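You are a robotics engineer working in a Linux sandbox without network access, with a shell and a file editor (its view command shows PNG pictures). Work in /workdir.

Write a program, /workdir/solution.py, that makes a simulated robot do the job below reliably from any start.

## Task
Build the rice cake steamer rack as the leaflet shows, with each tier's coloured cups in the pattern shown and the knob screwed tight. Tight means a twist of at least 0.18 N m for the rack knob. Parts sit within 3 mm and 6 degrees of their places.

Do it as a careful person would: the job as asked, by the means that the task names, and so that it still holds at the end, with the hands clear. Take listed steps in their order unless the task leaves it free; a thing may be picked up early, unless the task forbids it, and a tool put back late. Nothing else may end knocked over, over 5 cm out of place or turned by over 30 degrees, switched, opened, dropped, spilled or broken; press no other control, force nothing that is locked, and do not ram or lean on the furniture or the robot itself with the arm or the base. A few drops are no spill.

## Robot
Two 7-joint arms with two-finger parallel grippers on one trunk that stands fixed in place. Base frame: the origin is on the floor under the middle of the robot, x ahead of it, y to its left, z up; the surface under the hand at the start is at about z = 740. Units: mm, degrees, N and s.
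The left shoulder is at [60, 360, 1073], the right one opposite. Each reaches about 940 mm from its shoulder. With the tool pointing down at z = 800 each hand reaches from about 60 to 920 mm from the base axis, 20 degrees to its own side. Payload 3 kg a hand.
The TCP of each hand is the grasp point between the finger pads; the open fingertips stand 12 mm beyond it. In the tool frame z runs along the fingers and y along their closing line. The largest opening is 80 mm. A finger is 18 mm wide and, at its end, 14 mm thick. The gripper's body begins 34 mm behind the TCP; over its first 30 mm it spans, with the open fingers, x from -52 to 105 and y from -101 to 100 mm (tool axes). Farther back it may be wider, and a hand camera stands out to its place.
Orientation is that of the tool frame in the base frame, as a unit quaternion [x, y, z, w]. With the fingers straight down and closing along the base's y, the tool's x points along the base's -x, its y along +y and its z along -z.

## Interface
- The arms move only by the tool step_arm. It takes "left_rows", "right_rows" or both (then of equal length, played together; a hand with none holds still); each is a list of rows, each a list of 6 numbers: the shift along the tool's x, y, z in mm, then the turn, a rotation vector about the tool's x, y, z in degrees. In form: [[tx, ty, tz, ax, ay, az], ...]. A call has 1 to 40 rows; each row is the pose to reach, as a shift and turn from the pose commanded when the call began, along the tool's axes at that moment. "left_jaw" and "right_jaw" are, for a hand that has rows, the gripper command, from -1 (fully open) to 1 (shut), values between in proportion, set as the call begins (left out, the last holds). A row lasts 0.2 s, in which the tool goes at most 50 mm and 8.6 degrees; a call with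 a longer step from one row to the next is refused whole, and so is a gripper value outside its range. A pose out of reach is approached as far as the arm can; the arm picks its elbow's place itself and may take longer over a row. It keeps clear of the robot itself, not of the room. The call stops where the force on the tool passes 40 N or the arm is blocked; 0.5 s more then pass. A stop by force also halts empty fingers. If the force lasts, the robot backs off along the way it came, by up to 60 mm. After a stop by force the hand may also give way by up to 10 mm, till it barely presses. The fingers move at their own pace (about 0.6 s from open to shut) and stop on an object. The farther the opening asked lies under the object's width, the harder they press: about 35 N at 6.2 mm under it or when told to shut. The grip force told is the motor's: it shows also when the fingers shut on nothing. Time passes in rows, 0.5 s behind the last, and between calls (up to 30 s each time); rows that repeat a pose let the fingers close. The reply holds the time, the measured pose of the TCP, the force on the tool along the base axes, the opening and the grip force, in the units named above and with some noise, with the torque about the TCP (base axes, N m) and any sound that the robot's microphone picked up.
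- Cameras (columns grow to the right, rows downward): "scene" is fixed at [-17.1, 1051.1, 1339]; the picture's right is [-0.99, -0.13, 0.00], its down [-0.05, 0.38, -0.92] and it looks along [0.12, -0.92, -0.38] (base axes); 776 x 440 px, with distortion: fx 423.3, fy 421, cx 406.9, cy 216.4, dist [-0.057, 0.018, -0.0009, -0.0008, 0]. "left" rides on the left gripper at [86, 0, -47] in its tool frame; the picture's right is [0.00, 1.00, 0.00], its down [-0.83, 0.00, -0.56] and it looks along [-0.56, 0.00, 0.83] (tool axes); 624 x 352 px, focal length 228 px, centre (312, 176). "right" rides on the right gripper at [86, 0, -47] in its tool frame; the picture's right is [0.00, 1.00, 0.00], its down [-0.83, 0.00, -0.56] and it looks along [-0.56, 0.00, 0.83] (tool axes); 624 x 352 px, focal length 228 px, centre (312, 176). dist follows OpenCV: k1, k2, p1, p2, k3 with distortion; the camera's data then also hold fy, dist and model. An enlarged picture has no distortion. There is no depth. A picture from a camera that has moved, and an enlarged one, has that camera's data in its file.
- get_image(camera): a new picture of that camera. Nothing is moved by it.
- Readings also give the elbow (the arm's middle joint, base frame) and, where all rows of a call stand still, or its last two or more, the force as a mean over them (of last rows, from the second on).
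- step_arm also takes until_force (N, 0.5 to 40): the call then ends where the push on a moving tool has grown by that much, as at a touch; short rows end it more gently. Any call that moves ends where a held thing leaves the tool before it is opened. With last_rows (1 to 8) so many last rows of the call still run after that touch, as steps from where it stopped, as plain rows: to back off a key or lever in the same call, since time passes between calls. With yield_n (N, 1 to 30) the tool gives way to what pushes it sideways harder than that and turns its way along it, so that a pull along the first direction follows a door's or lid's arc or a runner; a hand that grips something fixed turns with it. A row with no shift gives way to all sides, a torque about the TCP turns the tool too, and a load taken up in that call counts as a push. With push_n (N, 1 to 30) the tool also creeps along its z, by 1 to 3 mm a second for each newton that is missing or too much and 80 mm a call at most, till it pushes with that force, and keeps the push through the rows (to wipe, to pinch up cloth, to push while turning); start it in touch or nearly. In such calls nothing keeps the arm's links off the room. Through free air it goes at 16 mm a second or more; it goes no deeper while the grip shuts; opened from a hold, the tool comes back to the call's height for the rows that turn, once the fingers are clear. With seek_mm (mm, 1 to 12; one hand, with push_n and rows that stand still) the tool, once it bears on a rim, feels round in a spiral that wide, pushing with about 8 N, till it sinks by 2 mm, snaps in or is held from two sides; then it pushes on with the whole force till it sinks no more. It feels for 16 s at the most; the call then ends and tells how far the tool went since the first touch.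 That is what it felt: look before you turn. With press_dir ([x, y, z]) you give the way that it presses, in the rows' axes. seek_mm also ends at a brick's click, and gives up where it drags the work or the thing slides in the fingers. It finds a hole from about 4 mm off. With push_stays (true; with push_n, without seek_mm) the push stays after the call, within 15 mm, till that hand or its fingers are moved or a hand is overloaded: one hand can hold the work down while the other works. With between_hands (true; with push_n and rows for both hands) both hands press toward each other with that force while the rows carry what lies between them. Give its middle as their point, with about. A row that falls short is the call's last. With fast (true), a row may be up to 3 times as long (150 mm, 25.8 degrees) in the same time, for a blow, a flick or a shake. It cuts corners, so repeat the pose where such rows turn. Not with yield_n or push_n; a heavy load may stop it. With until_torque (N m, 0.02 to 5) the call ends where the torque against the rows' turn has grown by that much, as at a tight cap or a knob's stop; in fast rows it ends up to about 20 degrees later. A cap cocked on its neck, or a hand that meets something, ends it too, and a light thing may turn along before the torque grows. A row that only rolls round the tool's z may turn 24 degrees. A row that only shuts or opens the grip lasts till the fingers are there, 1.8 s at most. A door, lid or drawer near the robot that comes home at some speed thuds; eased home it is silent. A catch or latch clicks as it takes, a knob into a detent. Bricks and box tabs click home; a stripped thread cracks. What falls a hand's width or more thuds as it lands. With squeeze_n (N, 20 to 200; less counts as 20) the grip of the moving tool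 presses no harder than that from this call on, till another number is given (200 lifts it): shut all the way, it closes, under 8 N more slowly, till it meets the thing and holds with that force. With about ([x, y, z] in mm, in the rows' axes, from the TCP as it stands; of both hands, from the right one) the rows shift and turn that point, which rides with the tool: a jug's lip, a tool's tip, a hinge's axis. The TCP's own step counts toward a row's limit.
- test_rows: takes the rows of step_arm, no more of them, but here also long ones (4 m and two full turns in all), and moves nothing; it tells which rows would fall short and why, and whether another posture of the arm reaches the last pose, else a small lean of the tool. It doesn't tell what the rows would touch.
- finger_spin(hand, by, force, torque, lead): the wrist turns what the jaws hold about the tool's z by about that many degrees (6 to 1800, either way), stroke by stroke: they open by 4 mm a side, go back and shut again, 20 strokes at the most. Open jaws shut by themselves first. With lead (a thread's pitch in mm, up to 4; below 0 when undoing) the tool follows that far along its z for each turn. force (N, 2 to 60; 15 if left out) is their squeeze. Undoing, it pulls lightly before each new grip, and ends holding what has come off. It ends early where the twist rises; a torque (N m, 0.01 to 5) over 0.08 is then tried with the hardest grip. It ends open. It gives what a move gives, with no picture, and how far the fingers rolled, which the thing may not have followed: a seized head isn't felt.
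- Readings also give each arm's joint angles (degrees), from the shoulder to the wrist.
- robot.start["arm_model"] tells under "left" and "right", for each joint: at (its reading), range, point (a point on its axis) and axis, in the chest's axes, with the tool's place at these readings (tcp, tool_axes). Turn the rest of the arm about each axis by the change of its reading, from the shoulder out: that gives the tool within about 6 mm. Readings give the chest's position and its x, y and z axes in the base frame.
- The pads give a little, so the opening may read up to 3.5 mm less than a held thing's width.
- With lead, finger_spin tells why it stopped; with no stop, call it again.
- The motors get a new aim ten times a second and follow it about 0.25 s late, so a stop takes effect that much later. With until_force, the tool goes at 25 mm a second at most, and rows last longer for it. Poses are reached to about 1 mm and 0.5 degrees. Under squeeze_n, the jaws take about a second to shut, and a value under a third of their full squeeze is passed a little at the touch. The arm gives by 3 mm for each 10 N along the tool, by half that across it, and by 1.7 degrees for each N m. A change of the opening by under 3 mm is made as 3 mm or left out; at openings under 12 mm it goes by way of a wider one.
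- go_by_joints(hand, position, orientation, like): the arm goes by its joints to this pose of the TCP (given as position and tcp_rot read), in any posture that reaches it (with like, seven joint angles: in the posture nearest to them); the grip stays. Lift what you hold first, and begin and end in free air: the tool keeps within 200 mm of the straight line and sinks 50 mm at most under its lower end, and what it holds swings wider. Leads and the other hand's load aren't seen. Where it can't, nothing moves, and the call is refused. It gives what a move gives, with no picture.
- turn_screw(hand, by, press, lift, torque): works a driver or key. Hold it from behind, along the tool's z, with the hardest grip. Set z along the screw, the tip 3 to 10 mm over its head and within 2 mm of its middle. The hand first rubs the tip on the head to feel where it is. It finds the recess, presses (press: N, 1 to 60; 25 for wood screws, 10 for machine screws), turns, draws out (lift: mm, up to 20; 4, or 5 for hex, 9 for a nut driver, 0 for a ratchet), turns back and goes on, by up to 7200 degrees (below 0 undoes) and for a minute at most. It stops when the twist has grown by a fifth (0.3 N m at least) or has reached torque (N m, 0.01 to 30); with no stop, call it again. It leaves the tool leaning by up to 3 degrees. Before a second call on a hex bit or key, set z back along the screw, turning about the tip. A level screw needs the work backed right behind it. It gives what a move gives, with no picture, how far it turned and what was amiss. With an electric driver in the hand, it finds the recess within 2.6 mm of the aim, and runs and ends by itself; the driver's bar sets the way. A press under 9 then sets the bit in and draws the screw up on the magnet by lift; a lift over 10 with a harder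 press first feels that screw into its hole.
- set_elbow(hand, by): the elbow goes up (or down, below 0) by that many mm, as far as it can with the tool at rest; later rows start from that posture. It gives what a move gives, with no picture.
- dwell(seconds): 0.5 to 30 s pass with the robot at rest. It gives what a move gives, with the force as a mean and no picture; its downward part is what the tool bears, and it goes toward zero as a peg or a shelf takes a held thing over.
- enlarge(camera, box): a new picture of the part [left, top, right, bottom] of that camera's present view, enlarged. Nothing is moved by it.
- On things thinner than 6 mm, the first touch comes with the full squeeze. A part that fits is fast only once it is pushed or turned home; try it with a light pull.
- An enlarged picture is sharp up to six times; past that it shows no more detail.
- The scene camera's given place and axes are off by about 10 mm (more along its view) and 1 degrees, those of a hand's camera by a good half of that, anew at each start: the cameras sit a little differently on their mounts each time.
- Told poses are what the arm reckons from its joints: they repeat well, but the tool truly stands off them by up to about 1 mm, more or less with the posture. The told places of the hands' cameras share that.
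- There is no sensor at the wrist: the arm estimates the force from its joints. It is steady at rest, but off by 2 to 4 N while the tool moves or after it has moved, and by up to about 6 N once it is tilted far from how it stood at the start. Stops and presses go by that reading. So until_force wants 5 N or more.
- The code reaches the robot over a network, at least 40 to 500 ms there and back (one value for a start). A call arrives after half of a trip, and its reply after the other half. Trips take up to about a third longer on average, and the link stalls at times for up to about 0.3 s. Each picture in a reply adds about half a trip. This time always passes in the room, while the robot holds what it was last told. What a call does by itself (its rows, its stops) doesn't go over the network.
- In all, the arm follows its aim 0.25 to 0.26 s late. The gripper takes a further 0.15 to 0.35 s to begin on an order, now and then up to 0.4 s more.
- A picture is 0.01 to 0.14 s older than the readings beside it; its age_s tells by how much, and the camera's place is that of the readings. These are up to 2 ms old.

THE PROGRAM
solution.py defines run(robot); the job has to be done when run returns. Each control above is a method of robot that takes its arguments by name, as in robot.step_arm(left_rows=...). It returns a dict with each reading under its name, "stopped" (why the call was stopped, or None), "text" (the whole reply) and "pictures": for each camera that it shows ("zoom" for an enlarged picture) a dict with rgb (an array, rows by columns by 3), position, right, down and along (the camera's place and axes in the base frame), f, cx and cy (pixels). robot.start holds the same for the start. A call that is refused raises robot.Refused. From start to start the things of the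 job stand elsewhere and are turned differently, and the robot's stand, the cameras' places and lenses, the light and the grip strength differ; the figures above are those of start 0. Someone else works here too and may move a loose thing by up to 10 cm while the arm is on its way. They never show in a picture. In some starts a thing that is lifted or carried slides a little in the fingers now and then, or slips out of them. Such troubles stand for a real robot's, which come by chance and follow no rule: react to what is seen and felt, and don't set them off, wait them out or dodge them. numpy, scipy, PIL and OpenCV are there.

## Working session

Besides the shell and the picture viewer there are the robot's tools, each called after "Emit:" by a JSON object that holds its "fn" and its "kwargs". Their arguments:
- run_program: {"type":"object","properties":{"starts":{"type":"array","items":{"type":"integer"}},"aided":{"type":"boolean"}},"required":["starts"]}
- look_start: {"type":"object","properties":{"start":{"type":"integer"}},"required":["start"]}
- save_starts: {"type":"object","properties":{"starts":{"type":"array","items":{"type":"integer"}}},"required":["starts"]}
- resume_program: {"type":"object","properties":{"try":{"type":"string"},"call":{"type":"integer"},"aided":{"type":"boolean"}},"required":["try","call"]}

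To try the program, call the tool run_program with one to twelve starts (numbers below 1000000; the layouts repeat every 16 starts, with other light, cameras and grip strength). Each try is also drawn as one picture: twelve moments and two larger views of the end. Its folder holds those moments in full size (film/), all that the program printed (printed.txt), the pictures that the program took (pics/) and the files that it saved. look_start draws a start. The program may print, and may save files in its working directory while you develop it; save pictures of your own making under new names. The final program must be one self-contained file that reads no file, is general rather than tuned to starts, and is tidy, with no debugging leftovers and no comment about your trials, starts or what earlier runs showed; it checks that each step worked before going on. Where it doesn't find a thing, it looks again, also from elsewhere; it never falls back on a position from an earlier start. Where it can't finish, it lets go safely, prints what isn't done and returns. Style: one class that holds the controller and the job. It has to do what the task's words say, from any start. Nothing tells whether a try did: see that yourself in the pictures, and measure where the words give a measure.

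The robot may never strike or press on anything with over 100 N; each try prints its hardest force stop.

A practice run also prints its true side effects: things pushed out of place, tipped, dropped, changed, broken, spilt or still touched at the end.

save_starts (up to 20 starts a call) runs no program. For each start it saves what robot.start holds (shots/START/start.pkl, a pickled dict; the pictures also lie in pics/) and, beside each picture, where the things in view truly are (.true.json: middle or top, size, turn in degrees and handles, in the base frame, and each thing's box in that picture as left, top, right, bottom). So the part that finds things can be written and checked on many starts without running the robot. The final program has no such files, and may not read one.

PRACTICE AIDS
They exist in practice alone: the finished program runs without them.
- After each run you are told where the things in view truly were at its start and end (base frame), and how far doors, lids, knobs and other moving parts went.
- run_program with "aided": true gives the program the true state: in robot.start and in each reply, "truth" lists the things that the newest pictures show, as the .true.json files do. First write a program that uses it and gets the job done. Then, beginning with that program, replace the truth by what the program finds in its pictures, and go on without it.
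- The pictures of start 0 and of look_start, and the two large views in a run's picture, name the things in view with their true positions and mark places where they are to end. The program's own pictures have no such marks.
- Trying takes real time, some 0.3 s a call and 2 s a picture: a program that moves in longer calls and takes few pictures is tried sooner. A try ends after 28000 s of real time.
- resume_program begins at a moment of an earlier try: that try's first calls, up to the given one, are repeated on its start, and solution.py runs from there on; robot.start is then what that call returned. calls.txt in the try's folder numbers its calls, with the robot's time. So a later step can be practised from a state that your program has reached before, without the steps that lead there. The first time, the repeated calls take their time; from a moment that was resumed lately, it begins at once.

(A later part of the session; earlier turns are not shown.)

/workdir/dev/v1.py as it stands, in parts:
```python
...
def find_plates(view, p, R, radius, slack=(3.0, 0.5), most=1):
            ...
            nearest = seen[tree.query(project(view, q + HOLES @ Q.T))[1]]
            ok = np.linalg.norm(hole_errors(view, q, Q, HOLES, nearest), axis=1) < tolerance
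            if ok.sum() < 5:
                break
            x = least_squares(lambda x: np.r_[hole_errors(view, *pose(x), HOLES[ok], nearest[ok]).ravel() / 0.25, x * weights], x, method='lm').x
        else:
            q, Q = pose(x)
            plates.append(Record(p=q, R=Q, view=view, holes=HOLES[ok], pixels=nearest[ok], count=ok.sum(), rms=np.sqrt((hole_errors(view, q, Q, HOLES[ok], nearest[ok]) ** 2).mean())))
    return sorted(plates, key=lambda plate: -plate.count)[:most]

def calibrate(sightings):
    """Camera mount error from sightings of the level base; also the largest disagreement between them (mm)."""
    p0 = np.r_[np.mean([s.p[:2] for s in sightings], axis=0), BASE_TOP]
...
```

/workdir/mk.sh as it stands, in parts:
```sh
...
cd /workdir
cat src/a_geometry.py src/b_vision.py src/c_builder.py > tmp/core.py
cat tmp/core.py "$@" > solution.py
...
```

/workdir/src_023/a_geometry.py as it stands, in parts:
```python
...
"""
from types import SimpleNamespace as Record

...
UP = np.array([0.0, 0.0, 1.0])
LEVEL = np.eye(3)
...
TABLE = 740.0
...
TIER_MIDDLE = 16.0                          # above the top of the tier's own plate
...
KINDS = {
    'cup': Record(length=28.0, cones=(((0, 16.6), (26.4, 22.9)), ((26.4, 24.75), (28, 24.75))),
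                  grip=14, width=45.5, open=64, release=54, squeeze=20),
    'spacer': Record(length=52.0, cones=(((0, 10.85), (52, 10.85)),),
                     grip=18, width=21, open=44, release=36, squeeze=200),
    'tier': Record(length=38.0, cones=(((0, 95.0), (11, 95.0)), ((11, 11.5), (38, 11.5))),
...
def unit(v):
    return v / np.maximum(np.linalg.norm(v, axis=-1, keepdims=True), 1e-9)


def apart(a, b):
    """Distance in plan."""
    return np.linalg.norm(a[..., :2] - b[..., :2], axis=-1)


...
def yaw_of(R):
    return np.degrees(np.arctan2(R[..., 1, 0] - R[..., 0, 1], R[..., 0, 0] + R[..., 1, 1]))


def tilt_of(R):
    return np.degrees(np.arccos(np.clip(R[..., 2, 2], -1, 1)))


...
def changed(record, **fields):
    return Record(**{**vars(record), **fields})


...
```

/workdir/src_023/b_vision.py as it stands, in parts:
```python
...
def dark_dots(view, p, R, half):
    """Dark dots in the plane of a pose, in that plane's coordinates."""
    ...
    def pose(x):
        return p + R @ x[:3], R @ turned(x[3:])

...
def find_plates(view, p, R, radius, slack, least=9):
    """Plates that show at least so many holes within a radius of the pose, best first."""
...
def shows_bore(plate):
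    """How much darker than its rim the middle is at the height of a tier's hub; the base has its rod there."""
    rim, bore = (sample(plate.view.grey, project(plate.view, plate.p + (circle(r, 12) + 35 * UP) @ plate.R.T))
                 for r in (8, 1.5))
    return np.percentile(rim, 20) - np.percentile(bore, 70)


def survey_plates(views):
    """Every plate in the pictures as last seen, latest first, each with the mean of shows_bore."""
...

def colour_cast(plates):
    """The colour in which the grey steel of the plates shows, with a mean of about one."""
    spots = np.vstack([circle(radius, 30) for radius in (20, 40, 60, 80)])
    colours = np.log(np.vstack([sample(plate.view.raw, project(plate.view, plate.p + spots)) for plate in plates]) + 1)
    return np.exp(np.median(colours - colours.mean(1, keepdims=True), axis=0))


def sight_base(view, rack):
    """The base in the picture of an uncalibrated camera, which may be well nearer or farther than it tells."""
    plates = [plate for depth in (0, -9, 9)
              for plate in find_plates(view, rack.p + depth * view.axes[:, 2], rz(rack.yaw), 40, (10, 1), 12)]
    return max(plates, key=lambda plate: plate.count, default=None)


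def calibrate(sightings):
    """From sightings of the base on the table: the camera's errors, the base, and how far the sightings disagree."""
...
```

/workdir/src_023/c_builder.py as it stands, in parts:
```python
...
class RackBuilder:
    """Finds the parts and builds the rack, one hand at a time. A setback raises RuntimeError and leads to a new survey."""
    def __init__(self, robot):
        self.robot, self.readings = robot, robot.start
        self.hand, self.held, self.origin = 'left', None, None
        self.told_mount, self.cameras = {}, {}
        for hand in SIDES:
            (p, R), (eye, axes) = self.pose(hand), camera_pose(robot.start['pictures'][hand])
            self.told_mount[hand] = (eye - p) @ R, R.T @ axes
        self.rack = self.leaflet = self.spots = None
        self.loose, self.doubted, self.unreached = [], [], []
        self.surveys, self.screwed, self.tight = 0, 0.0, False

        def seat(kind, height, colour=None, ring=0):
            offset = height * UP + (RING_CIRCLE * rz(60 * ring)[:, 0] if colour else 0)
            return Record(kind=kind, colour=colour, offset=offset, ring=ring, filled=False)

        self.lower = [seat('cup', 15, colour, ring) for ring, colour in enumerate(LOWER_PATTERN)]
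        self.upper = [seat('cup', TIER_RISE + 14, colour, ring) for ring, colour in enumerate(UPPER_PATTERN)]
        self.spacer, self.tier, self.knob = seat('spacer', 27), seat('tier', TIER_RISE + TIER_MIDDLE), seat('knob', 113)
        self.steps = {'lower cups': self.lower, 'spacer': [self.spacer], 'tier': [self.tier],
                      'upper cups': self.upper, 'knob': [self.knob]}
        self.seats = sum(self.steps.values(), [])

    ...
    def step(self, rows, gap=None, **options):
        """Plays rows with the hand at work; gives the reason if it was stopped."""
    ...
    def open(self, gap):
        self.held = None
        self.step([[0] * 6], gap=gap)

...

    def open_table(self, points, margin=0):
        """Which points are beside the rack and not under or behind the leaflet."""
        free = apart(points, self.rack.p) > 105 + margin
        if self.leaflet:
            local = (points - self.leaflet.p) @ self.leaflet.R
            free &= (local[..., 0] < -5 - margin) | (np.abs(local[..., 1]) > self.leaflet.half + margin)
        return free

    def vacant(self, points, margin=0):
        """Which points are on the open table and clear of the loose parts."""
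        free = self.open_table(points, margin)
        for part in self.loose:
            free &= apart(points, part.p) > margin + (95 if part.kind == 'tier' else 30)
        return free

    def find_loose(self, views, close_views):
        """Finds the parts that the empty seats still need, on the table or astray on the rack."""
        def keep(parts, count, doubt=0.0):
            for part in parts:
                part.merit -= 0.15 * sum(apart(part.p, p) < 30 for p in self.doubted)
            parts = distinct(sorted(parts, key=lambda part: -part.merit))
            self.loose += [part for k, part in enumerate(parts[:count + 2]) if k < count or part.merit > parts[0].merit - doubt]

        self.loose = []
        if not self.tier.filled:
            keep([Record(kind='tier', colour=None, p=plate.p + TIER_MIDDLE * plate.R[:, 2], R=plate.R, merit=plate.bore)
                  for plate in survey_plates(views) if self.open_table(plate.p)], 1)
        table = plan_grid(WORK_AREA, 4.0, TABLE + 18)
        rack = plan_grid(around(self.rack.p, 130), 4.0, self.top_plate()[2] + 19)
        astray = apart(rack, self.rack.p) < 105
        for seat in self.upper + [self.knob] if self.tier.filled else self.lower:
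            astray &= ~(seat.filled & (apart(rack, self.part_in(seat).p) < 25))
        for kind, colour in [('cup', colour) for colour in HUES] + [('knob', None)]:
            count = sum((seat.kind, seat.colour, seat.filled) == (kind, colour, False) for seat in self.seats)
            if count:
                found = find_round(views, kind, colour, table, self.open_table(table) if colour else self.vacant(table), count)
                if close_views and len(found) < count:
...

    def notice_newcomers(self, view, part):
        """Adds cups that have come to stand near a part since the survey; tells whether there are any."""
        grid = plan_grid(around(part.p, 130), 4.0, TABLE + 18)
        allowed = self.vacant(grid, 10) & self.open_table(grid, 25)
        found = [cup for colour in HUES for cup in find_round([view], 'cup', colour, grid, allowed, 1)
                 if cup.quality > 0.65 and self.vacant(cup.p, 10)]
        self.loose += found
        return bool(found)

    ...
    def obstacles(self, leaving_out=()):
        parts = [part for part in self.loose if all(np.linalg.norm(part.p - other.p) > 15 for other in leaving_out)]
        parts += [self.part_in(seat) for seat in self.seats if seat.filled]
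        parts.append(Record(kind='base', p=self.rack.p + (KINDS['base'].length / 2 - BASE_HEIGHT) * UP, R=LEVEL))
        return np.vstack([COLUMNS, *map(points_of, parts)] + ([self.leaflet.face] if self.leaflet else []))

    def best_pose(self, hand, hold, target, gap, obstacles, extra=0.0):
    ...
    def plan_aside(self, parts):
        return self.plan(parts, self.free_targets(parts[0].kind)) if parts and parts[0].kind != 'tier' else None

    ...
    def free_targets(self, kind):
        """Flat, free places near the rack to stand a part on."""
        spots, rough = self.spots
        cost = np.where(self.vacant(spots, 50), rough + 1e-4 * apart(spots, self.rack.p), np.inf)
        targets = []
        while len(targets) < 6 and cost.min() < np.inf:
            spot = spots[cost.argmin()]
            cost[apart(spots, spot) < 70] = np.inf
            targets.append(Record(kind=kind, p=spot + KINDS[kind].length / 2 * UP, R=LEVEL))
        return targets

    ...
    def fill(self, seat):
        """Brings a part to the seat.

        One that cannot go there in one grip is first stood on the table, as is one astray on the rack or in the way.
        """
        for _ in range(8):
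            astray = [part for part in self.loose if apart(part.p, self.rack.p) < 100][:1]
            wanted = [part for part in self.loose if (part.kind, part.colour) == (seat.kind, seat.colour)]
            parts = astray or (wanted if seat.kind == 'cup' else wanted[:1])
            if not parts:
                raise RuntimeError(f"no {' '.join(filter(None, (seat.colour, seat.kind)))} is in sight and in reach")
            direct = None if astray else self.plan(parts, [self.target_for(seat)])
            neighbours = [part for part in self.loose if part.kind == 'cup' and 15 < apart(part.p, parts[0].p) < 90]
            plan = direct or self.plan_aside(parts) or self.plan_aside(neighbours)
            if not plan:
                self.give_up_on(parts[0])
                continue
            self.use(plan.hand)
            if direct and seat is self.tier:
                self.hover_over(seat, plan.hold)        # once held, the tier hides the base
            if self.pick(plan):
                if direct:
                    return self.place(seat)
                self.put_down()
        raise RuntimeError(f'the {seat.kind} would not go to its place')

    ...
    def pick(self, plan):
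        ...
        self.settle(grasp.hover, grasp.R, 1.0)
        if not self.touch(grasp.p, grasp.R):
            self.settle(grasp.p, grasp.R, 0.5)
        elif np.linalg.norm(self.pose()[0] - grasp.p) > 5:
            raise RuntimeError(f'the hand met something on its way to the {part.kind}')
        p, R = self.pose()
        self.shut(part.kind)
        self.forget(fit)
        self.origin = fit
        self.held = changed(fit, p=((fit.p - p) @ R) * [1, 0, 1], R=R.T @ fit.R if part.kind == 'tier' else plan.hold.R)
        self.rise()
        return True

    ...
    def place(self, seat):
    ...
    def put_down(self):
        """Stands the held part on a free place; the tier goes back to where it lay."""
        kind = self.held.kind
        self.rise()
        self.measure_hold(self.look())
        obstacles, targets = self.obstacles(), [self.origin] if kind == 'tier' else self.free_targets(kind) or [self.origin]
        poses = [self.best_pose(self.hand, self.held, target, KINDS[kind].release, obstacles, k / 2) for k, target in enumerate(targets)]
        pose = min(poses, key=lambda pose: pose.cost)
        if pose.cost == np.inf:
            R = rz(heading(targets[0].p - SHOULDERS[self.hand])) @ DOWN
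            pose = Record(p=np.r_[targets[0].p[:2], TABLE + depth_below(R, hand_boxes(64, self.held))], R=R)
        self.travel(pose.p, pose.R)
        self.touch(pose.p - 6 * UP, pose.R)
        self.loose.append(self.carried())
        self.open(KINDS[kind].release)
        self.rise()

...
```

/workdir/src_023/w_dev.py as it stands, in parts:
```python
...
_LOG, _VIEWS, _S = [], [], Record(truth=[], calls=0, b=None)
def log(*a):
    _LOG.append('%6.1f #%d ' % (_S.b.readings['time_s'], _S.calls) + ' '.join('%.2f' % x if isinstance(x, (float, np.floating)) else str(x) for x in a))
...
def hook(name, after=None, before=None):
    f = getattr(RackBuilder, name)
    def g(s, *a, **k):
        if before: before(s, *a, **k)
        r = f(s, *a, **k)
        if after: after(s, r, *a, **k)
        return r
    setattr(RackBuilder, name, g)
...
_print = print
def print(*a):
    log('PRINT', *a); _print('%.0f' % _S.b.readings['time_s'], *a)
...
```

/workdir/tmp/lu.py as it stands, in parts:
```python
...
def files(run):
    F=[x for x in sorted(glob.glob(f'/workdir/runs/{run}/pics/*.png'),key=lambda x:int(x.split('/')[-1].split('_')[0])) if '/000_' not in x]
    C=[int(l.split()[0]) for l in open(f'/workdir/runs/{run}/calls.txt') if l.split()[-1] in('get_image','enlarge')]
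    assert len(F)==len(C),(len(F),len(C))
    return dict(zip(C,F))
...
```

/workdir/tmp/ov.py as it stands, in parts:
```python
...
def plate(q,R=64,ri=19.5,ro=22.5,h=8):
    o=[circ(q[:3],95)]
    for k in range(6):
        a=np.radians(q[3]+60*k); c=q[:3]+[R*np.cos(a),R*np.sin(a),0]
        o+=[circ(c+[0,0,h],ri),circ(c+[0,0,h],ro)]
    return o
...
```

View /workdir/tmp/a.png

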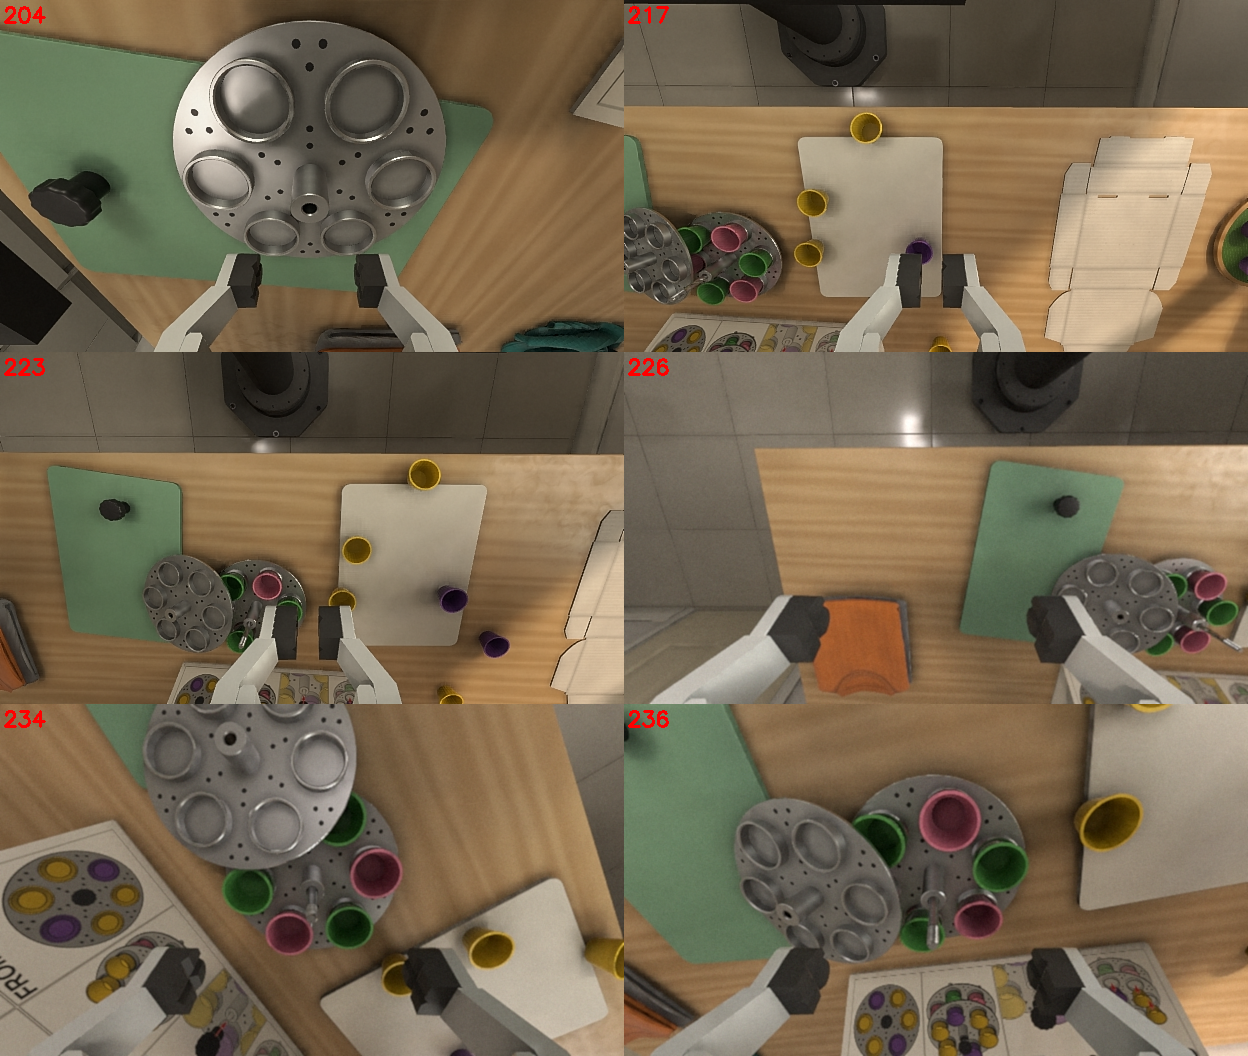

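```bash
cd /workdir && for f in $(grep -l "slipped out" runs/*/dev.txt); do echo "== $f"; n=$(grep -n "PRINT Setback: the .* slipped" $f | head -1 | cut -d: -f1); sed -n "$((n-4)),$((n))p" $f | cut -c1-260; sed -n "$((n)),$((n+60))p" $f | grep -m1 -E "     +(spacer|tier) " | cut -c1-200; done; ls runs | wc -l; cat tmp/off2.py | head -40
```

```text
== runs/012_start37/dev.txt
 413.7 #226     fit 2 (4, 0.5, 0.2)  spacer [ 447.2 -112.1  765.6] tilt0.1 q0.71 err[ 1.2 -0.1 -0.4] T.tilt0 T.yaw85
 413.7 #226     fit 2 (4, 0.5, 0.2)  spacer [ 447.1 -112.8  773.9] tilt0.0 q0.30 err[ 1.1 -0.8  7.9] T.tilt0 T.yaw85
 426.1 #234   shut spacer [447.6, -111.8, 783.3] 21.00 25.60
 426.1 #235    reply left [447.3, -111.6, 850.8] [1.5, -0.4, 0.2] 0.00 ['stopped in row 4 (left hand): the held thing left the tool; the commanded pose is now the measured one'] stopped in row 4 (left hand): the held thing left the tool; 
 427.6 #235 PRINT Setback: the spacer slipped out of the fingers
 463.4 #258       tier [ 616.9 -330.6  766.6] tilt0.1 q-1.00 m1.24 err[ 0.9 -0.6 -0.4] T.tilt0 T.yaw8
== runs/016_start38/dev.txt
 264.8 #174     fit 1 (4, 2.5, 6)  spacer [371.7 -61.9 750.2] tilt90.2 q0.81 err[1.7 1.1 0.2] T.tilt90 T.yaw-2
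 267.2 #176     fit 2 (4, 2.5, 6)  spacer [370.8 -62.2 749.3] tilt91.1 q0.71 err[ 0.8  0.8 -0.7] T.tilt90 T.yaw-2
 277.8 #184   shut spacer [368.9, -80.7, 755.2] 21.10 39.00
 277.8 #185    reply left [369.7, -77.7, 885.1] [-0.7, 0.8, 0.5] 0.00 ['stopped in row 8 (left hand): the held thing left the tool; the commanded pose is now the measured one'] stopped in row 8 (left hand): the held thing left the tool; 
 279.8 #185 PRINT Setback: the spacer slipped out of the fingers
 310.1 #208       tier [ 567.  -242.8  766. ] tilt0.3 q-1.00 m1.58 err[-0.  -0.8 -1. ] T.tilt0 T.yaw-87
== runs/020_start51/dev.txt
 276.6 #181     fit 2 (4, 0.5, 0.2)  spacer [ 383.6 -184.1  765.7] tilt0.1 q0.73 err[-0.4  0.9 -0.3] T.tilt0 T.yaw3
 276.6 #181     fit 2 (4, 0.5, 0.2)  spacer [ 384.4 -181.4  773.9] tilt0.0 q0.41 err[0.4 3.6 7.9] T.tilt0 T.yaw3
 284.1 #186   shut spacer [383.9, -183.9, 783.7] 21.10 33.30
 284.1 #187    reply left [384.4, -183.8, 896.3] [0.6, 2.3, -2.3] 0.00 ['stopped in row 7 (left hand): the held thing left the tool; the commanded pose is now the measured one'] stopped in row 7 (left hand): the held thing left the tool; 
 285.9 #187 PRINT Setback: the spacer slipped out of the fingers
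 316.1 #209       tier [ 594.9 -336.2  767.4] tilt0.1 q-1.00 m0.88 err[-0.1 -0.2  0.4] T.tilt0 T.yaw6
== runs/022_start391/dev.txt
 345.5 #229     fit 1 (4, 2.5, 6)  tier [ 425.9 -164.3  767. ] tilt0.0 q1.00 err[ 0.9  0.7 -0. ] T.tilt0 T.yaw93
 347.6 #231     fit 2 (4, 2.5, 6)  tier [ 425.7 -164.5  767.1] tilt0.1 q1.00 err[0.7 0.5 0.1] T.tilt0 T.yaw93
 351.8 #233   shut tier [425.8, -164.7, 777.9] 23.70 35.30
 351.8 #234    reply left [425.1, -165.5, 868.1] [0.0, 0.7, 2.5] 0.00 ['stopped in row 5 (left hand): the held thing left the tool; the commanded pose is now the measured one'] stopped in row 5 (left hand): the held thing left the tool; 
 353.1 #234 PRINT Setback: the tier slipped out of the fingers
 383.4 #257       tier [ 423.1 -164.2  767. ] tilt0.2 q-1.00 m1.17 err[ 0.1 -0.2 -0. ] T.tilt0 T.yaw91
91
import sys,pickle,time,json,glob; sys.path.insert(0,'tmp')
from core import *
np.set_printoptions(precision=0,suppress=True,linewidth=220)
def world(s):
    T={}
    for f in glob.glob(f'shots/{s}/pics/*.true.json'):
        d=json.load(open(f)); d=d if isinstance(d,list) else d.get('things',d)
        for t in d:
            if 'yaw' in t: T[t['name'],tuple(t['centre'])]=t
    T=list(T.values())
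    b=RackBuilder(Record(start=pickle.load(open('shots/5/start.pkl','rb'))))
    real={1:17,2:18,6:22,7:23,9:25,12:28,13:29,14:30}
    if s in real:
        b.rack,b.leaflet,b.spots,b.loose=pickle.load(open(f'tmp/world{real[s]}.pkl','rb')); return b
    B=[t for t in T if 'rack base' in t['name']][0]
    b.rack=Record(p=np.r_[B['centre'][:2],755.],yaw=B['yaw'],base_yaw=B['yaw'])
    L=[t for t in T if 'leaflet' in t['name']]
    if L:
        L=min(L,key=lambda t:abs(t['centre'][1])); R=rz(L['yaw']+90.); p=np.r_[(np.array(L['centre'])-98*R[:,0])[:2],740]
        b.leaflet=Record(p=p,R=R,half=215,face=np.array([p+R@[.57*z,y,z] for y in np.linspace(-215,215,38) for z in np.linspace(0,265,26)]))
    g=plan_grid((360,700,-380,420),16.,740.).reshape(-1,3); b.spots=g,np.zeros(len(g))
    for t in T:
        for k in ('cup','spacer','tier','knob'):
            if k in t['name']: b.loose.append(Record(kind=k,colour=t['name'].split()[0] if k=='cup' else None,p=np.array(t['centre'],float),R=rz(float(t['yaw']))@ry(t['tilt'])))
    return b
for s in map(int,sys.argv[1:]):
    b=world(s); t0=time.time(); out=[]
    for seats in b.steps.values():
        for seat in sorted(seats,key=lambda seat:-apart(b.part_in(seat).p,SHOULDERS['left'])):
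            for _ in range(3):
                parts=[p for p in b.loose if (p.kind,p.colour)==(seat.kind,seat.colour)]
                if not parts: out.append('MISSING'); break
                plan=b.plan(parts,[b.target_for(seat)]); direct=plan
                if not plan: T=b.free_targets(seat.kind); plan=b.plan(parts,T)
                if not plan: out.append('NOPLAN%s'%parts[0].p); break
                b.hand=plan.hand; b.forget(plan.part)
                out.append('%s%s%s%+d:%.0f'%('' if direct else 'RELAY%s'%plan.part.p[:2],seat.kind[0],plan.hand[0].upper(),round(np.degrees(np.arctan2(plan.hold.R[0,2],-plan.hold.R[2,2]))),plan.cost))
                if direct: break
                b.loose.append(changed(T[0],colour=seat.colour))
            seat.filled=True
```

```bash
cd /workdir && python - <<'E'
p='src/b_vision.py'; s=open(p).read()
new='''def dot_places(views):
    """Places where the rays to dark dots in two of the pictures meet."""
    found, points = [], [np.zeros((0, 3))]
    for view in views:
        p = np.r_[view.eye[:2], TABLE + 35]
        found.append((view.eye, unit(p + dark_dots(view, p, LEVEL, 420) @ LEVEL[:2] - view.eye)))
    for (eye_a, a), (eye_b, b) in combinations(found, 2):
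        normal = np.cross(a[:, None], b)
        sine = np.linalg.norm(normal, axis=2) + 1e-9
        along = (np.cross(eye_b - eye_a, b) * normal).sum(2) / sine ** 2
        meet = (np.abs(normal @ (eye_b - eye_a)) < 0.8 * sine) & (sine > 0.25)
        points.append((eye_a + along[..., None] * a[:, None])[meet])
    return np.vstack(points)


def find_leaning_plate(views, points):
    """The best plate in any of the sloping planes that many of the points share."""
    rng, planes = np.random.default_rng(0), []
    for seed in rng.permutation(points)[:600]:
        near = points[np.linalg.norm(points - seed, axis=1) < 130]
        normal = unit(np.cross(*(rng.choice(near, 2) - seed)))
        if 0.4 < abs(normal[2]) < 0.998:
            planes.append(near[np.abs((near - seed) @ normal) < 1.5])
    plates = []
    for on in sorted(planes, key=len)[-4:]:
        normal = np.linalg.svd(on - on.mean(0), full_matrices=False)[2][-1]
        R = Rotation.align_vectors(normal * np.sign(normal[2]), UP)[0].as_matrix()
        plates += [plate for view in views for plate in find_plates(view, on.mean(0), R, 70, (2, 2), 12)]
    return max(plates, key=lambda plate: plate.count, default=None)


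def colour_cast(plates):'''
s=s.replace("def colour_cast(plates):",new); open(p,'w').write(s)
p='src/a_geometry.py'; s=open(p).read()
s=s.replace("from types import","from itertools import combinations\nfrom types import"); open(p,'w').write(s)
E
./mk.sh src/w_dev.py
cat > tmp/lean.py <<'E'
from lu import *
import time
run='023_start1144'; F=files(run)
K=sorted(F)
cal=[k for k in K[8:16]]
V=[view(F[k],'left' if 'left' in F[k] else 'right') for k in K[:8]]
P=sorted(survey_plates(V),key=lambda p:p.bore); rack=Record(p=np.r_[P[0].p[:2],755.],yaw=yaw_of(P[0].R))
hands=[('left' if 'left' in F[k] else 'right') for k in K[:8]]; print(hands,[F[k][-12:] for k in cal])
cams={}
for h,ks in ((hands[-1],cal[:4]),(hands[0],cal[4:])):
    cams[h],rack,d=calibrate([sight_base(view(F[k],h),rack) for k in ks]); print(h,cams[h].mount,rack.p,d)
ks=[k for k in K if k>=217]
for i in range(0,50,10):
    V=[view(F[k],h,cams[h]) for k in ks[i:i+10] for h in ['left' if 'left' in F[k] else 'right']]
    t=time.time(); pts=dot_places(V); n=len(pts)
    pts=pts[(pts[:,2]>TABLE+4)&(pts[:,2]<TABLE+170)&(apart(pts,rack.p)<420)&(pts[:,0]<730)]
    t1=time.time(); pl=find_leaning_plate(V,pts)
    print(ks[i],n,len(pts),'%.1f %.1f'%(t1-t,time.time()-t1),pl and (pl.p+16*pl.R[:,2],tilt_of(pl.R),pl.count,shows_bore(pl)))
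E
cd tmp && python lean.py
```

```text
 1545  9844 78692 solution.py
['left', 'left', 'left', 'left', 'right', 'right', 'right', 'right'] ['025_zoom.png', '027_zoom.png', '030_zoom.png', '032_zoom.png', '036_zoom.png', '039_zoom.png', '041_zoom.png', '044_zoom.png']
right [ 3.9  6.5  7.  -0.1 -0.3  0.1] [614.9  48.3 755. ] 0.21145673159062417
left [  1.8  -4.5 -16.7   0.2   0.1  -0. ] [616.4  48.1 755. ] 0.5710171088716355
217 6574 2351 0.8 1.4 (array([599.5, -78.2, 790.5]), np.float64(14.911081715252609), np.int64(30), np.float32(1.0456493))
238 11909 3290 0.8 1.4 (array([599.5, -78.3, 790.2]), np.float64(15.010252360248995), np.int64(30), np.float32(1.232199))
261 9140 2460 0.8 1.3 (array([599.3, -78.2, 790.7]), np.float64(15.057730096681084), np.int64(30), np.float32(1.3377378))
282 11215 3395 0.8 1.4 (array([599.5, -78.3, 790.4]), np.float64(15.124359022798538), np.int64(30), np.float32(0.6904218))
303 9059 2443 0.8 1.4 (array([599.6, -78.9, 791. ]), np.float64(14.893058480613654), np.int64(30), np.float32(1.375768))
```

```bash
cd /workdir && python - <<'E'
p='src/c_builder.py'; s=open(p).read()
def rep(a,b):
    global s
    assert s.count(a)==1,(a,s.count(a)); s=s.replace(a,b)
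rep("""        self.hand, self.held, self.origin = 'left', None, None
""","""        self.hand, self.held, self.origins = 'left', None, {kind: [] for kind in KINDS}
""")
rep(s[s.index("    def open_table(self, points"):s.index("    def vacant(self")],'''    def clear_of_leaflet(self, points, margin=0):
        """Which points are not under or behind the leaflet."""
        if not self.leaflet:
            return np.full(points.shape[:-1], True)
        local = (points - self.leaflet.p) @ self.leaflet.R
        return (local[..., 0] < -5 - margin) | (np.abs(local[..., 1]) > self.leaflet.half + margin)

    def open_table(self, points, margin=0):
        return (apart(points, self.rack.p) > 105 + margin) & self.clear_of_leaflet(points, margin)

    def on_rack(self, part):
        return apart(part.p, self.rack.p) < (185 if part.kind == 'tier' else 100)

''')
rep("""        if not self.tier.filled:
            keep([Record(kind='tier', colour=None, p=plate.p + TIER_MIDDLE * plate.R[:, 2], R=plate.R, merit=plate.bore)
                  for plate in survey_plates(views) if self.open_table(plate.p)], 1)
""","""        if not self.tier.filled:
            plates = [plate for plate in survey_plates(views) if self.open_table(plate.p)] or self.fallen_tier(views + close_views)
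            keep([Record(kind='tier', colour=None, p=plate.p + TIER_MIDDLE * plate.R[:, 2], R=plate.R, merit=plate.bore)
                  for plate in plates], 1)
""")
rep("""    def notice_newcomers(self""",'''    def fallen_tier(self, views):
        """The plate of a tier that leans on the rack or on another part, if there is one."""
        points = dot_places(views)
        of_base = (apart(points, self.rack.p) < 95) & (np.abs(points[:, 2] - self.rack.p[2]) < 3)
        low = (points[:, 2] > TABLE + 4) & (points[:, 2] < TABLE + 170)
        plates = leaning_plates(views, points[low & ~of_base & self.clear_of_leaflet(points)])
        return [changed(plate, bore=shows_bore(plate)) for plate in plates[:1]]

    def notice_newcomers(self''')
rep("if parts and parts[0].kind != 'tier' else None","if parts else None")
rep('''        """Flat, free places near the rack to stand a part on."""
        spots, rough = self.spots
''','''        """Flat, free places near the rack to stand a part on; the tier goes back to where it lay."""
        spots, rough = self.spots
''')
rep("while len(targets) < 6 and cost.min() < np.inf:","while kind != 'tier' and len(targets) < 6 and cost.min() < np.inf:")
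rep("""R=LEVEL))
        return targets
""","""R=LEVEL))
        return targets or self.origins[kind]
""")
rep("astray = [part for part in self.loose if apart(part.p, self.rack.p) < 100][:1]","astray = [part for part in self.loose if self.on_rack(part)][:1]")
rep("""        self.origin = fit
""","""        if not self.on_rack(fit):
            self.origins[fit.kind] = [fit]
""")
rep('''        """Stands the held part on a free place; the tier goes back to where it lay."""
''','''        """Stands the held part on a free place."""
''')
rep("[self.origin] if kind == 'tier' else self.free_targets(kind) or [self.origin]","self.free_targets(kind)")
open(p,'w').write(s)
p='src/b_vision.py'; s=open(p).read()
rep('''def find_leaning_plate(views, points):
    """The best plate in any of the sloping planes that many of the points share."""''','''def leaning_plates(views, points):
    """Plates in the sloping planes that many of the points share, best first."""''')
rep("    return max(plates, key=lambda plate: plate.count, default=None)\n\n\ndef colour_cast","    return sorted(plates, key=lambda plate: -plate.count)\n\n\ndef colour_cast")
open(p,'w').write(s)
E
cat > src/w_drop.py <<'E'


# ======== development only: emulated slips
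_follow = RackBuilder.follow
def _plan_drops(b):
    rng = np.random.default_rng(int(abs(b.robot.start['pictures']['left']['rgb'].astype(int).sum())))
    _S.drops = {k: rng.uniform(*r) for k, r in DROPS.items()}; _S.gone = 0
    log('DROPS', _S.drops)
def follow(s, poses, leeway=12, **o):
    if not hasattr(_S, 'drops'): _plan_drops(s)
    key = s.held and (s.held.colour if s.held.colour in _S.drops else s.held.kind)
    if not s.held: _S.gone = 0
    elif key in _S.drops and 'until_force' not in o:
        P = np.array([s.pose()[0]] + [p for p, R in poses]); d = _S.gone + np.cumsum(np.linalg.norm(np.diff(P, axis=0), axis=1))
        over = d > _S.drops[key]
        if over.any() or apart(P[-1], s.rack.p) < 30:
            k = over.argmax() if over.any() else max(len(poses) - 4, 0)
            if k > 1: _follow(s, poses[:k - 1], np.inf)
            kind, s.held = s.held.kind, None; del _S.drops[key]
            _follow(s, poses[max(k - 1, 0):k + 3], np.inf, gap=KINDS[kind].open)
            s.step([[0] * 6] * 3, gap=0)
            raise RuntimeError('DEV DROP %s at %s' % (kind, s.pose()[0]))
        _S.gone = d[-1]
    return _follow(s, poses, leeway, **o)
RackBuilder.follow = follow
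SETBACKS = 12
E
cat > src/w_d1.py <<'E'
DROPS = {'spacer': (110, 230), 'tier': (170, 290)}
def _stop(s, r):
    if s.tier.filled: raise KeyboardInterrupt
hook('inspect', _stop)
_run = run
def run(robot):
    try: _run(robot)
    except KeyboardInterrupt: _print('tier is on')
E
./mk.sh src/w_dev.py src/w_drop.py src/w_d1.py
```

```text
 1594 10121 81007 solution.py
```

Emit:
{"fn": "run_program", "kwargs": {"starts": [1144,1008,1042,1076,1127,1179], "aided": true}}

```text
start 1144: the program ran to its end; ended at 663 s after 389 calls; force stops 0; side effects: none; picture: runs/024_start1144/film.png
truly, at the start (base frame, mm): steamer rack base middle [616.0, 49.0, 800.0], turned -86.0 degrees; pink cake cup middle [454.0, 329.0, 762.0], turned 99.0 degrees; green cake cup middle [506.0, 409.0, 762.0], turned -41.0 degrees; pink cake cup middle [674.0, 413.0, 762.0], turned -90.0 degrees; green cake cup middle [834.0, 363.0, 754.0], turned 35.0 degrees; pink cake cup middle [391.0, 232.0, 762.0], turned 12.0 degrees; green cake cup middle [689.0, 256.0, 762.0], turned 115.0 degrees; yellow cake cup middle [495.0, 231.0, 762.0], turned -107.0 degrees; yellow cake cup middle [844.0, 455.0, 754.0], turned 7.0 degrees; purple cake cup middle [700.0, 521.0, 754.0], turned -100.0 degrees; yellow cake cup middle [596.0, 210.0, 762.0], turned 72.0 degrees; yellow cake cup middle [373.0, 332.0, 758.0], turned 139.0 degrees; purple cake cup middle [591.0, 413.0, 762.0], turned -90.0 degrees; spacer tube middle [396.0, 144.0, 766.0], turned -119.0 degrees; steamer rack tier middle [591.0, -164.0, 767.0], turned 0.0 degrees; rack knob middle [427.0, -172.0, 763.0], turned 96.0 degrees
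truly, at the end (base frame, mm): steamer rack base middle [617.0, 48.0, 800.0], turned -86.0 degrees; pink cake cup middle [559.0, 74.0, 770.0], turned 123.0 degrees; green cake cup middle [674.0, 20.0, 770.0], turned -88.0 degrees; pink cake cup middle [623.0, -16.0, 770.0], turned -170.0 degrees; green cake cup middle [612.0, 112.0, 770.0], turned 40.0 degrees; pink cake cup middle [670.0, 83.0, 770.0], turned -24.0 degrees; green cake cup middle [565.0, 11.0, 770.0], turned 169.0 degrees; yellow cake cup middle [495.0, 231.0, 762.0], turned -107.0 degrees; yellow cake cup middle [844.0, 455.0, 754.0], turned 7.0 degrees; purple cake cup middle [700.0, 521.0, 754.0], turned -100.0 degrees; yellow cake cup middle [596.0, 210.0, 762.0], turned 72.0 degrees; yellow cake cup middle [373.0, 332.0, 758.0], turned 139.0 degrees; purple cake cup middle [591.0, 413.0, 762.0], turned -90.0 degrees; spacer tube middle [617.0, 48.0, 782.0], turned -111.0 degrees; steamer rack tier middle [618.0, 48.0, 827.0], turned -25.0 degrees; rack knob middle [427.0, -172.0, 763.0], turned 96.0 degrees
288 Setback: DEV DROP spacer at [505.7  93.7 926.1]
354 Setback: the spacer slipped out of the fingers
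458 Setback: DEV DROP tier at [616.5 -24.4 913.1]
real 952 s, 389 calls
tier is on

start 1008: the program ran to its end; ended at 472 s after 293 calls; force stops 0; side effects: none; picture: runs/024_start1008/film.png
truly, at the start (base frame, mm): steamer rack base middle [575.0, -172.0, 800.0], turned -87.0 degrees; pink cake cup middle [672.0, 173.0, 762.0], turned -108.0 degrees; green cake cup middle [405.0, 122.0, 762.0], turned 64.0 degrees; pink cake cup middle [715.0, 254.0, 759.0], turned 135.0 degrees; green cake cup middle [498.0, 126.0, 762.0], turned -90.0 degrees; pink cake cup middle [492.0, 206.0, 762.0], turned 55.0 degrees; green cake cup middle [688.0, 19.0, 762.0], turned 125.0 degrees; yellow cake cup middle [485.0, 18.0, 762.0], turned 95.0 degrees; yellow cake cup middle [696.0, 92.0, 762.0], turned 6.0 degrees; purple cake cup middle [413.0, 338.0, 754.0], turned -49.0 degrees; yellow cake cup middle [564.0, 46.0, 762.0], turned -172.0 degrees; yellow cake cup middle [576.0, 318.0, 754.0], turned -161.0 degrees; purple cake cup middle [580.0, 209.0, 762.0], turned -90.0 degrees; spacer tube middle [405.0, -233.0, 766.0], turned 18.0 degrees; steamer rack tier middle [598.0, -442.0, 767.0], turned 29.0 degrees; white cake box right side middle [568.0, 500.0, 741.0], turned to -0.0 degrees (shut 90.0, open 0.0)
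truly, at the end (base frame, mm): steamer rack base middle [575.0, -171.0, 800.0], turned -87.0 degrees; pink cake cup middle [629.0, -137.0, 770.0], turned -154.0 degrees; green cake cup middle [522.0, -206.0, 770.0], turned -33.0 degrees; pink cake cup middle [517.0, -142.0, 770.0], turned 111.0 degrees; green cake cup middle [632.0, -200.0, 770.0], turned -98.0 degrees; pink cake cup middle [579.0, -235.0, 770.0], turned -21.0 degrees; green cake cup middle [572.0, -108.0, 770.0], turned 147.0 degrees; yellow cake cup middle [485.0, 18.0, 762.0], turned 95.0 degrees; yellow cake cup middle [696.0, 92.0, 762.0], turned 6.0 degrees; purple cake cup middle [413.0, 338.0, 754.0], turned -49.0 degrees; yellow cake cup middle [564.0, 46.0, 762.0], turned -172.0 degrees; yellow cake cup middle [576.0, 318.0, 754.0], turned -161.0 degrees; purple cake cup middle [580.0, 209.0, 762.0], turned -90.0 degrees; spacer tube middle [575.0, -171.0, 782.0], turned 12.0 degrees; steamer rack tier middle [575.0, -171.0, 827.0], turned 33.0 degrees; rack knob middle [367.0, -406.0, 755.0], turned -8.0 degrees
truly, parts that move: white cake box right side turns from 90 (shut) to 0 (open) degrees: -0 at the start, -0 to -0 on the way, -0 at the end; white cake box right front ear turns from 90 (shut) to 0 (open) degrees: -0 at the start, -0 to -0 on the way, -0 at the end; white cake box right back ear turns from 90 (shut) to 0 (open) degrees: 0 at the start, 0 to 0 on the way, 0 at the end; white cake box inner wall turns from 90 (shut) to 0 (open) degrees: -0 at the start, -0 to -0 on the way, -0 at the end
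291 Setback: DEV DROP spacer at [ 405.5 -231.4  927. ]
395 Setback: DEV DROP tier at [ 602.5 -284.3  913.7]
real 664 s, 293 calls
tier is on

start 1042: the program ran to its end; ended at 607 s after 345 calls; force stops 0; side effects: none; picture: runs/024_start1042/film.png
truly, at the start (base frame, mm): steamer rack base middle [575.0, -103.0, 800.0], turned -91.0 degrees; pink cake cup middle [562.0, 73.0, 762.0], turned -92.0 degrees; green cake cup middle [409.0, 58.0, 762.0], turned -178.0 degrees; pink cake cup middle [496.0, 219.0, 762.0], turned 163.0 degrees; green cake cup middle [504.0, 152.0, 762.0], turned -92.0 degrees; pink cake cup middle [386.0, 227.0, 762.0], turned 147.0 degrees; green cake cup middle [556.0, 376.0, 754.0], turned -14.0 degrees; yellow cake cup middle [501.0, 69.0, 762.0], turned -92.0 degrees; yellow cake cup middle [874.0, 214.0, 754.0], turned -5.0 degrees; purple cake cup middle [473.0, 379.0, 754.0], turned 28.0 degrees; yellow cake cup middle [675.0, 142.0, 762.0], turned -16.0 degrees; yellow cake cup middle [422.0, 156.0, 762.0], turned -92.0 degrees; purple cake cup middle [591.0, 232.0, 762.0], turned -92.0 degrees; spacer tube middle [435.0, -458.0, 774.0], turned -94.0 degrees; steamer rack tier middle [518.0, -315.0, 767.0], turned 3.0 degrees; rack knob middle [374.0, -191.0, 755.0], turned -148.0 degrees
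truly, at the end (base frame, mm): steamer rack base middle [575.0, -103.0, 800.0], turned -91.0 degrees; pink cake cup middle [630.0, -73.0, 770.0], turned -172.0 degrees; green cake cup middle [576.0, -39.0, 770.0], turned -119.0 degrees; pink cake cup middle [575.0, -167.0, 770.0], turned 93.0 degrees; green cake cup middle [520.0, -135.0, 770.0], turned -53.0 degrees; pink cake cup middle [520.0, -72.0, 770.0], turned 178.0 degrees; green cake cup middle [630.0, -137.0, 770.0], turned -45.0 degrees; yellow cake cup middle [501.0, 69.0, 762.0], turned -92.0 degrees; yellow cake cup middle [874.0, 214.0, 754.0], turned -5.0 degrees; purple cake cup middle [473.0, 379.0, 754.0], turned 28.0 degrees; yellow cake cup middle [675.0, 142.0, 762.0], turned -16.0 degrees; yellow cake cup middle [422.0, 156.0, 762.0], turned -92.0 degrees; purple cake cup middle [591.0, 232.0, 762.0], turned -92.0 degrees; spacer tube middle [552.0, -335.0, 767.0], turned -99.0 degrees; steamer rack tier middle [518.0, -315.0, 767.0], turned 3.0 degrees; rack knob middle [374.0, -191.0, 755.0], turned -148.0 degrees
291 Setback: DEV DROP spacer at [ 509.8 -367.4  925.9]
321 Setback: no spacer is in sight and in reach
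394 Setback: no spacer is in sight and in reach
427 Setback: no spacer is in sight and in reach
468 Setback: no spacer is in sight and in reach
509 Setback: no spacer is in sight and in reach
563 Setback: no spacer is in sight and in reach
592 Setback: no spacer is in sight and in reach
607 Not done: spacer, tier, upper cups, knob, tightening the knob.
real 881 s, 345 calls

start 1076: the program ran to its end; ended at 643 s after 364 calls; force stops 0; side effects: none; picture: runs/024_start1076/film.png
truly, at the start (base frame, mm): steamer rack base middle [492.0, 1.0, 800.0], turned -81.0 degrees; pink cake cup middle [276.0, 374.0, 759.0], turned -171.0 degrees; green cake cup middle [273.0, 186.0, 759.0], turned 86.0 degrees; pink cake cup middle [376.0, 475.0, 754.0], turned -149.0 degrees; green cake cup middle [291.0, 451.0, 754.0], turned 36.0 degrees; pink cake cup middle [606.0, 211.0, 762.0], turned 180.0 degrees; green cake cup middle [709.0, 335.0, 754.0], turned 8.0 degrees; yellow cake cup middle [414.0, 186.0, 762.0], turned 25.0 degrees; yellow cake cup middle [581.0, 298.0, 762.0], turned -117.0 degrees; purple cake cup middle [390.0, 337.0, 762.0], turned -173.0 degrees; yellow cake cup middle [492.0, 197.0, 762.0], turned -90.0 degrees; yellow cake cup middle [326.0, 280.0, 762.0], turned -90.0 degrees; purple cake cup middle [492.0, 363.0, 762.0], turned -90.0 degrees; spacer tube middle [355.0, 18.0, 766.0], turned 173.0 degrees; steamer rack tier middle [501.0, -233.0, 767.0], turned -178.0 degrees; rack knob middle [358.0, -404.0, 755.0], turned -65.0 degrees
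truly, at the end (base frame, mm): steamer rack base middle [492.0, 1.0, 800.0], turned -81.0 degrees; pink cake cup middle [433.0, 22.0, 770.0], turned 9.0 degrees; green cake cup middle [444.0, -41.0, 770.0], turned -73.0 degrees; green cake cup middle [482.0, 64.0, 770.0], turned 117.0 degrees; pink cake cup middle [502.0, -62.0, 770.0], turned 102.0 degrees; green cake cup middle [554.0, -22.0, 770.0], turned -13.0 degrees; yellow cake cup middle [414.0, 186.0, 762.0], turned 25.0 degrees; yellow cake cup middle [581.0, 298.0, 762.0], turned -117.0 degrees; purple cake cup middle [390.0, 337.0, 762.0], turned -173.0 degrees; yellow cake cup middle [492.0, 197.0, 762.0], turned -90.0 degrees; yellow cake cup middle [326.0, 280.0, 762.0], turned -90.0 degrees; purple cake cup middle [492.0, 363.0, 762.0], turned -90.0 degrees; spacer tube middle [492.0, 1.0, 782.0], turned 94.0 degrees; steamer rack tier middle [493.0, 1.0, 827.0], turned 158.0 degrees; rack knob middle [358.0, -404.0, 755.0], turned -65.0 degrees; steamer leaflet middle [770.0, 20.0, 873.0], turned -93.0 degrees
376 Setback: DEV DROP spacer at [404.4  16.3 925.6]
476 Setback: DEV DROP tier at [491.8   0.4 912.4]
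548 Setback: no pink cup is in sight and in reach
real 974 s, 364 calls
tier is on

start 1127: the program ran to its end; ended at 621 s after 334 calls; force stops 0; side effects: none; picture: runs/024_start1127/film.png
truly, at the start (base frame, mm): steamer rack base middle [477.0, 72.0, 800.0], turned -83.0 degrees; pink cake cup middle [401.0, 343.0, 762.0], turned -27.0 degrees; green cake cup middle [271.0, 225.0, 758.0], turned -116.0 degrees; pink cake cup middle [689.0, 393.0, 754.0], turned 17.0 degrees; green cake cup middle [660.0, 304.0, 754.0], turned 82.0 degrees; pink cake cup middle [403.0, 535.0, 754.0], turned 178.0 degrees; green cake cup middle [562.0, 226.0, 762.0], turned 79.0 degrees; yellow cake cup middle [409.0, 247.0, 762.0], turned -90.0 degrees; yellow cake cup middle [561.0, 387.0, 762.0], turned -162.0 degrees; purple cake cup middle [606.0, 506.0, 754.0], turned -135.0 degrees; yellow cake cup middle [492.0, 247.0, 762.0], turned -90.0 degrees; yellow cake cup middle [260.0, 379.0, 754.0], turned 82.0 degrees; purple cake cup middle [492.0, 413.0, 762.0], turned -90.0 degrees; spacer tube middle [272.0, -292.0, 766.0], turned 177.0 degrees; steamer rack tier middle [425.0, -165.0, 767.0], turned 93.0 degrees; rack knob middle [259.0, -207.0, 755.0], turned 174.0 degrees
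truly, at the end (base frame, mm): steamer rack base middle [475.0, 72.0, 800.0], turned -83.0 degrees; pink cake cup middle [416.0, 97.0, 770.0], turned -131.0 degrees; green cake cup middle [467.0, 137.0, 770.0], turned 37.0 degrees; yellow cake cup middle [409.0, 247.0, 762.0], turned -90.0 degrees; yellow cake cup middle [561.0, 387.0, 762.0], turned -162.0 degrees; purple cake cup middle [606.0, 506.0, 754.0], turned -135.0 degrees; yellow cake cup middle [492.0, 247.0, 762.0], turned -90.0 degrees; yellow cake cup middle [260.0, 379.0, 754.0], turned 82.0 degrees; purple cake cup middle [492.0, 413.0, 762.0], turned -90.0 degrees; spacer tube middle [475.0, 73.0, 782.0], turned -96.0 degrees; steamer rack tier middle [475.0, 72.0, 827.0], turned 97.0 degrees; rack knob middle [259.0, -207.0, 755.0], turned 174.0 degrees; wide white board middle [450.0, 330.0, 744.0], turned -90.0 degrees; folded orange t-shirt middle [605.0, -525.0, 771.0], turned -89.0 degrees; steamer leaflet middle [793.0, 38.0, 873.0], turned -90.0 degrees; folded grey t-shirt middle [615.0, -521.0, 750.0], turned -91.0 degrees
345 Setback: DEV DROP spacer at [ 272.9 -291.9  931.1]
469 Setback: DEV DROP tier at [475.   32.4 913.1]
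538 Setback: no pink cup is in sight and in reach
real 867 s, 334 calls
tier is on

start 1179: the program ran to its end; ended at 646 s after 337 calls; force stops 0; side effects: none; picture: runs/024_start1179/film.png
truly, at the start (base frame, mm): steamer rack base middle [513.0, 69.0, 800.0], turned -86.0 degrees; pink cake cup middle [496.0, 336.0, 762.0], turned -37.0 degrees; green cake cup middle [305.0, 527.0, 754.0], turned 18.0 degrees; pink cake cup middle [585.0, 465.0, 759.0], turned -47.0 degrees; green cake cup middle [409.0, 330.0, 762.0], turned -90.0 degrees; pink cake cup middle [294.0, 213.0, 762.0], turned 158.0 degrees; green cake cup middle [612.0, 219.0, 762.0], turned 88.0 degrees; yellow cake cup middle [419.0, 252.0, 762.0], turned 115.0 degrees; yellow cake cup middle [414.0, 523.0, 754.0], turned -176.0 degrees; purple cake cup middle [355.0, 416.0, 762.0], turned -137.0 degrees; yellow cake cup middle [601.0, 360.0, 762.0], turned -94.0 degrees; yellow cake cup middle [537.0, 245.0, 762.0], turned -111.0 degrees; purple cake cup middle [492.0, 413.0, 762.0], turned -90.0 degrees; spacer tube middle [299.0, -147.0, 774.0], turned 88.0 degrees; steamer rack tier middle [487.0, -272.0, 767.0], turned 18.0 degrees; rack knob middle [329.0, -281.0, 763.0], turned -94.0 degrees
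truly, at the end (base frame, mm): steamer rack base middle [514.0, 68.0, 800.0], turned -85.0 degrees; green cake cup middle [509.0, 132.0, 770.0], turned 52.0 degrees; pink cake cup middle [566.0, 104.0, 770.0], turned -71.0 degrees; green cake cup middle [462.0, 32.0, 770.0], turned -45.0 degrees; pink cake cup middle [456.0, 95.0, 770.0], turned 92.0 degrees; yellow cake cup middle [419.0, 252.0, 762.0], turned 115.0 degrees; yellow cake cup middle [414.0, 523.0, 754.0], turned -176.0 degrees; purple cake cup middle [355.0, 416.0, 762.0], turned -137.0 degrees; yellow cake cup middle [601.0, 360.0, 762.0], turned -94.0 degrees; yellow cake cup middle [537.0, 245.0, 762.0], turned -110.0 degrees; purple cake cup middle [492.0, 413.0, 762.0], turned -90.0 degrees; spacer tube middle [513.0, 68.0, 782.0], turned 53.0 degrees; steamer rack tier middle [514.0, 68.0, 827.0], turned 35.0 degrees; rack knob middle [329.0, -281.0, 763.0], turned -94.0 degrees; wide white board middle [450.0, 330.0, 744.0], turned -90.0 degrees; steamer leaflet middle [787.0, 11.0, 873.0], turned -88.0 degrees
349 Setback: DEV DROP spacer at [408.5 -42.3 928.5]
420 Setback: the hand met something on its way to the spacer
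560 Setback: DEV DROP tier at [ 528.1 -125.2  913. ]
real 895 s, 337 calls
tier is on
```

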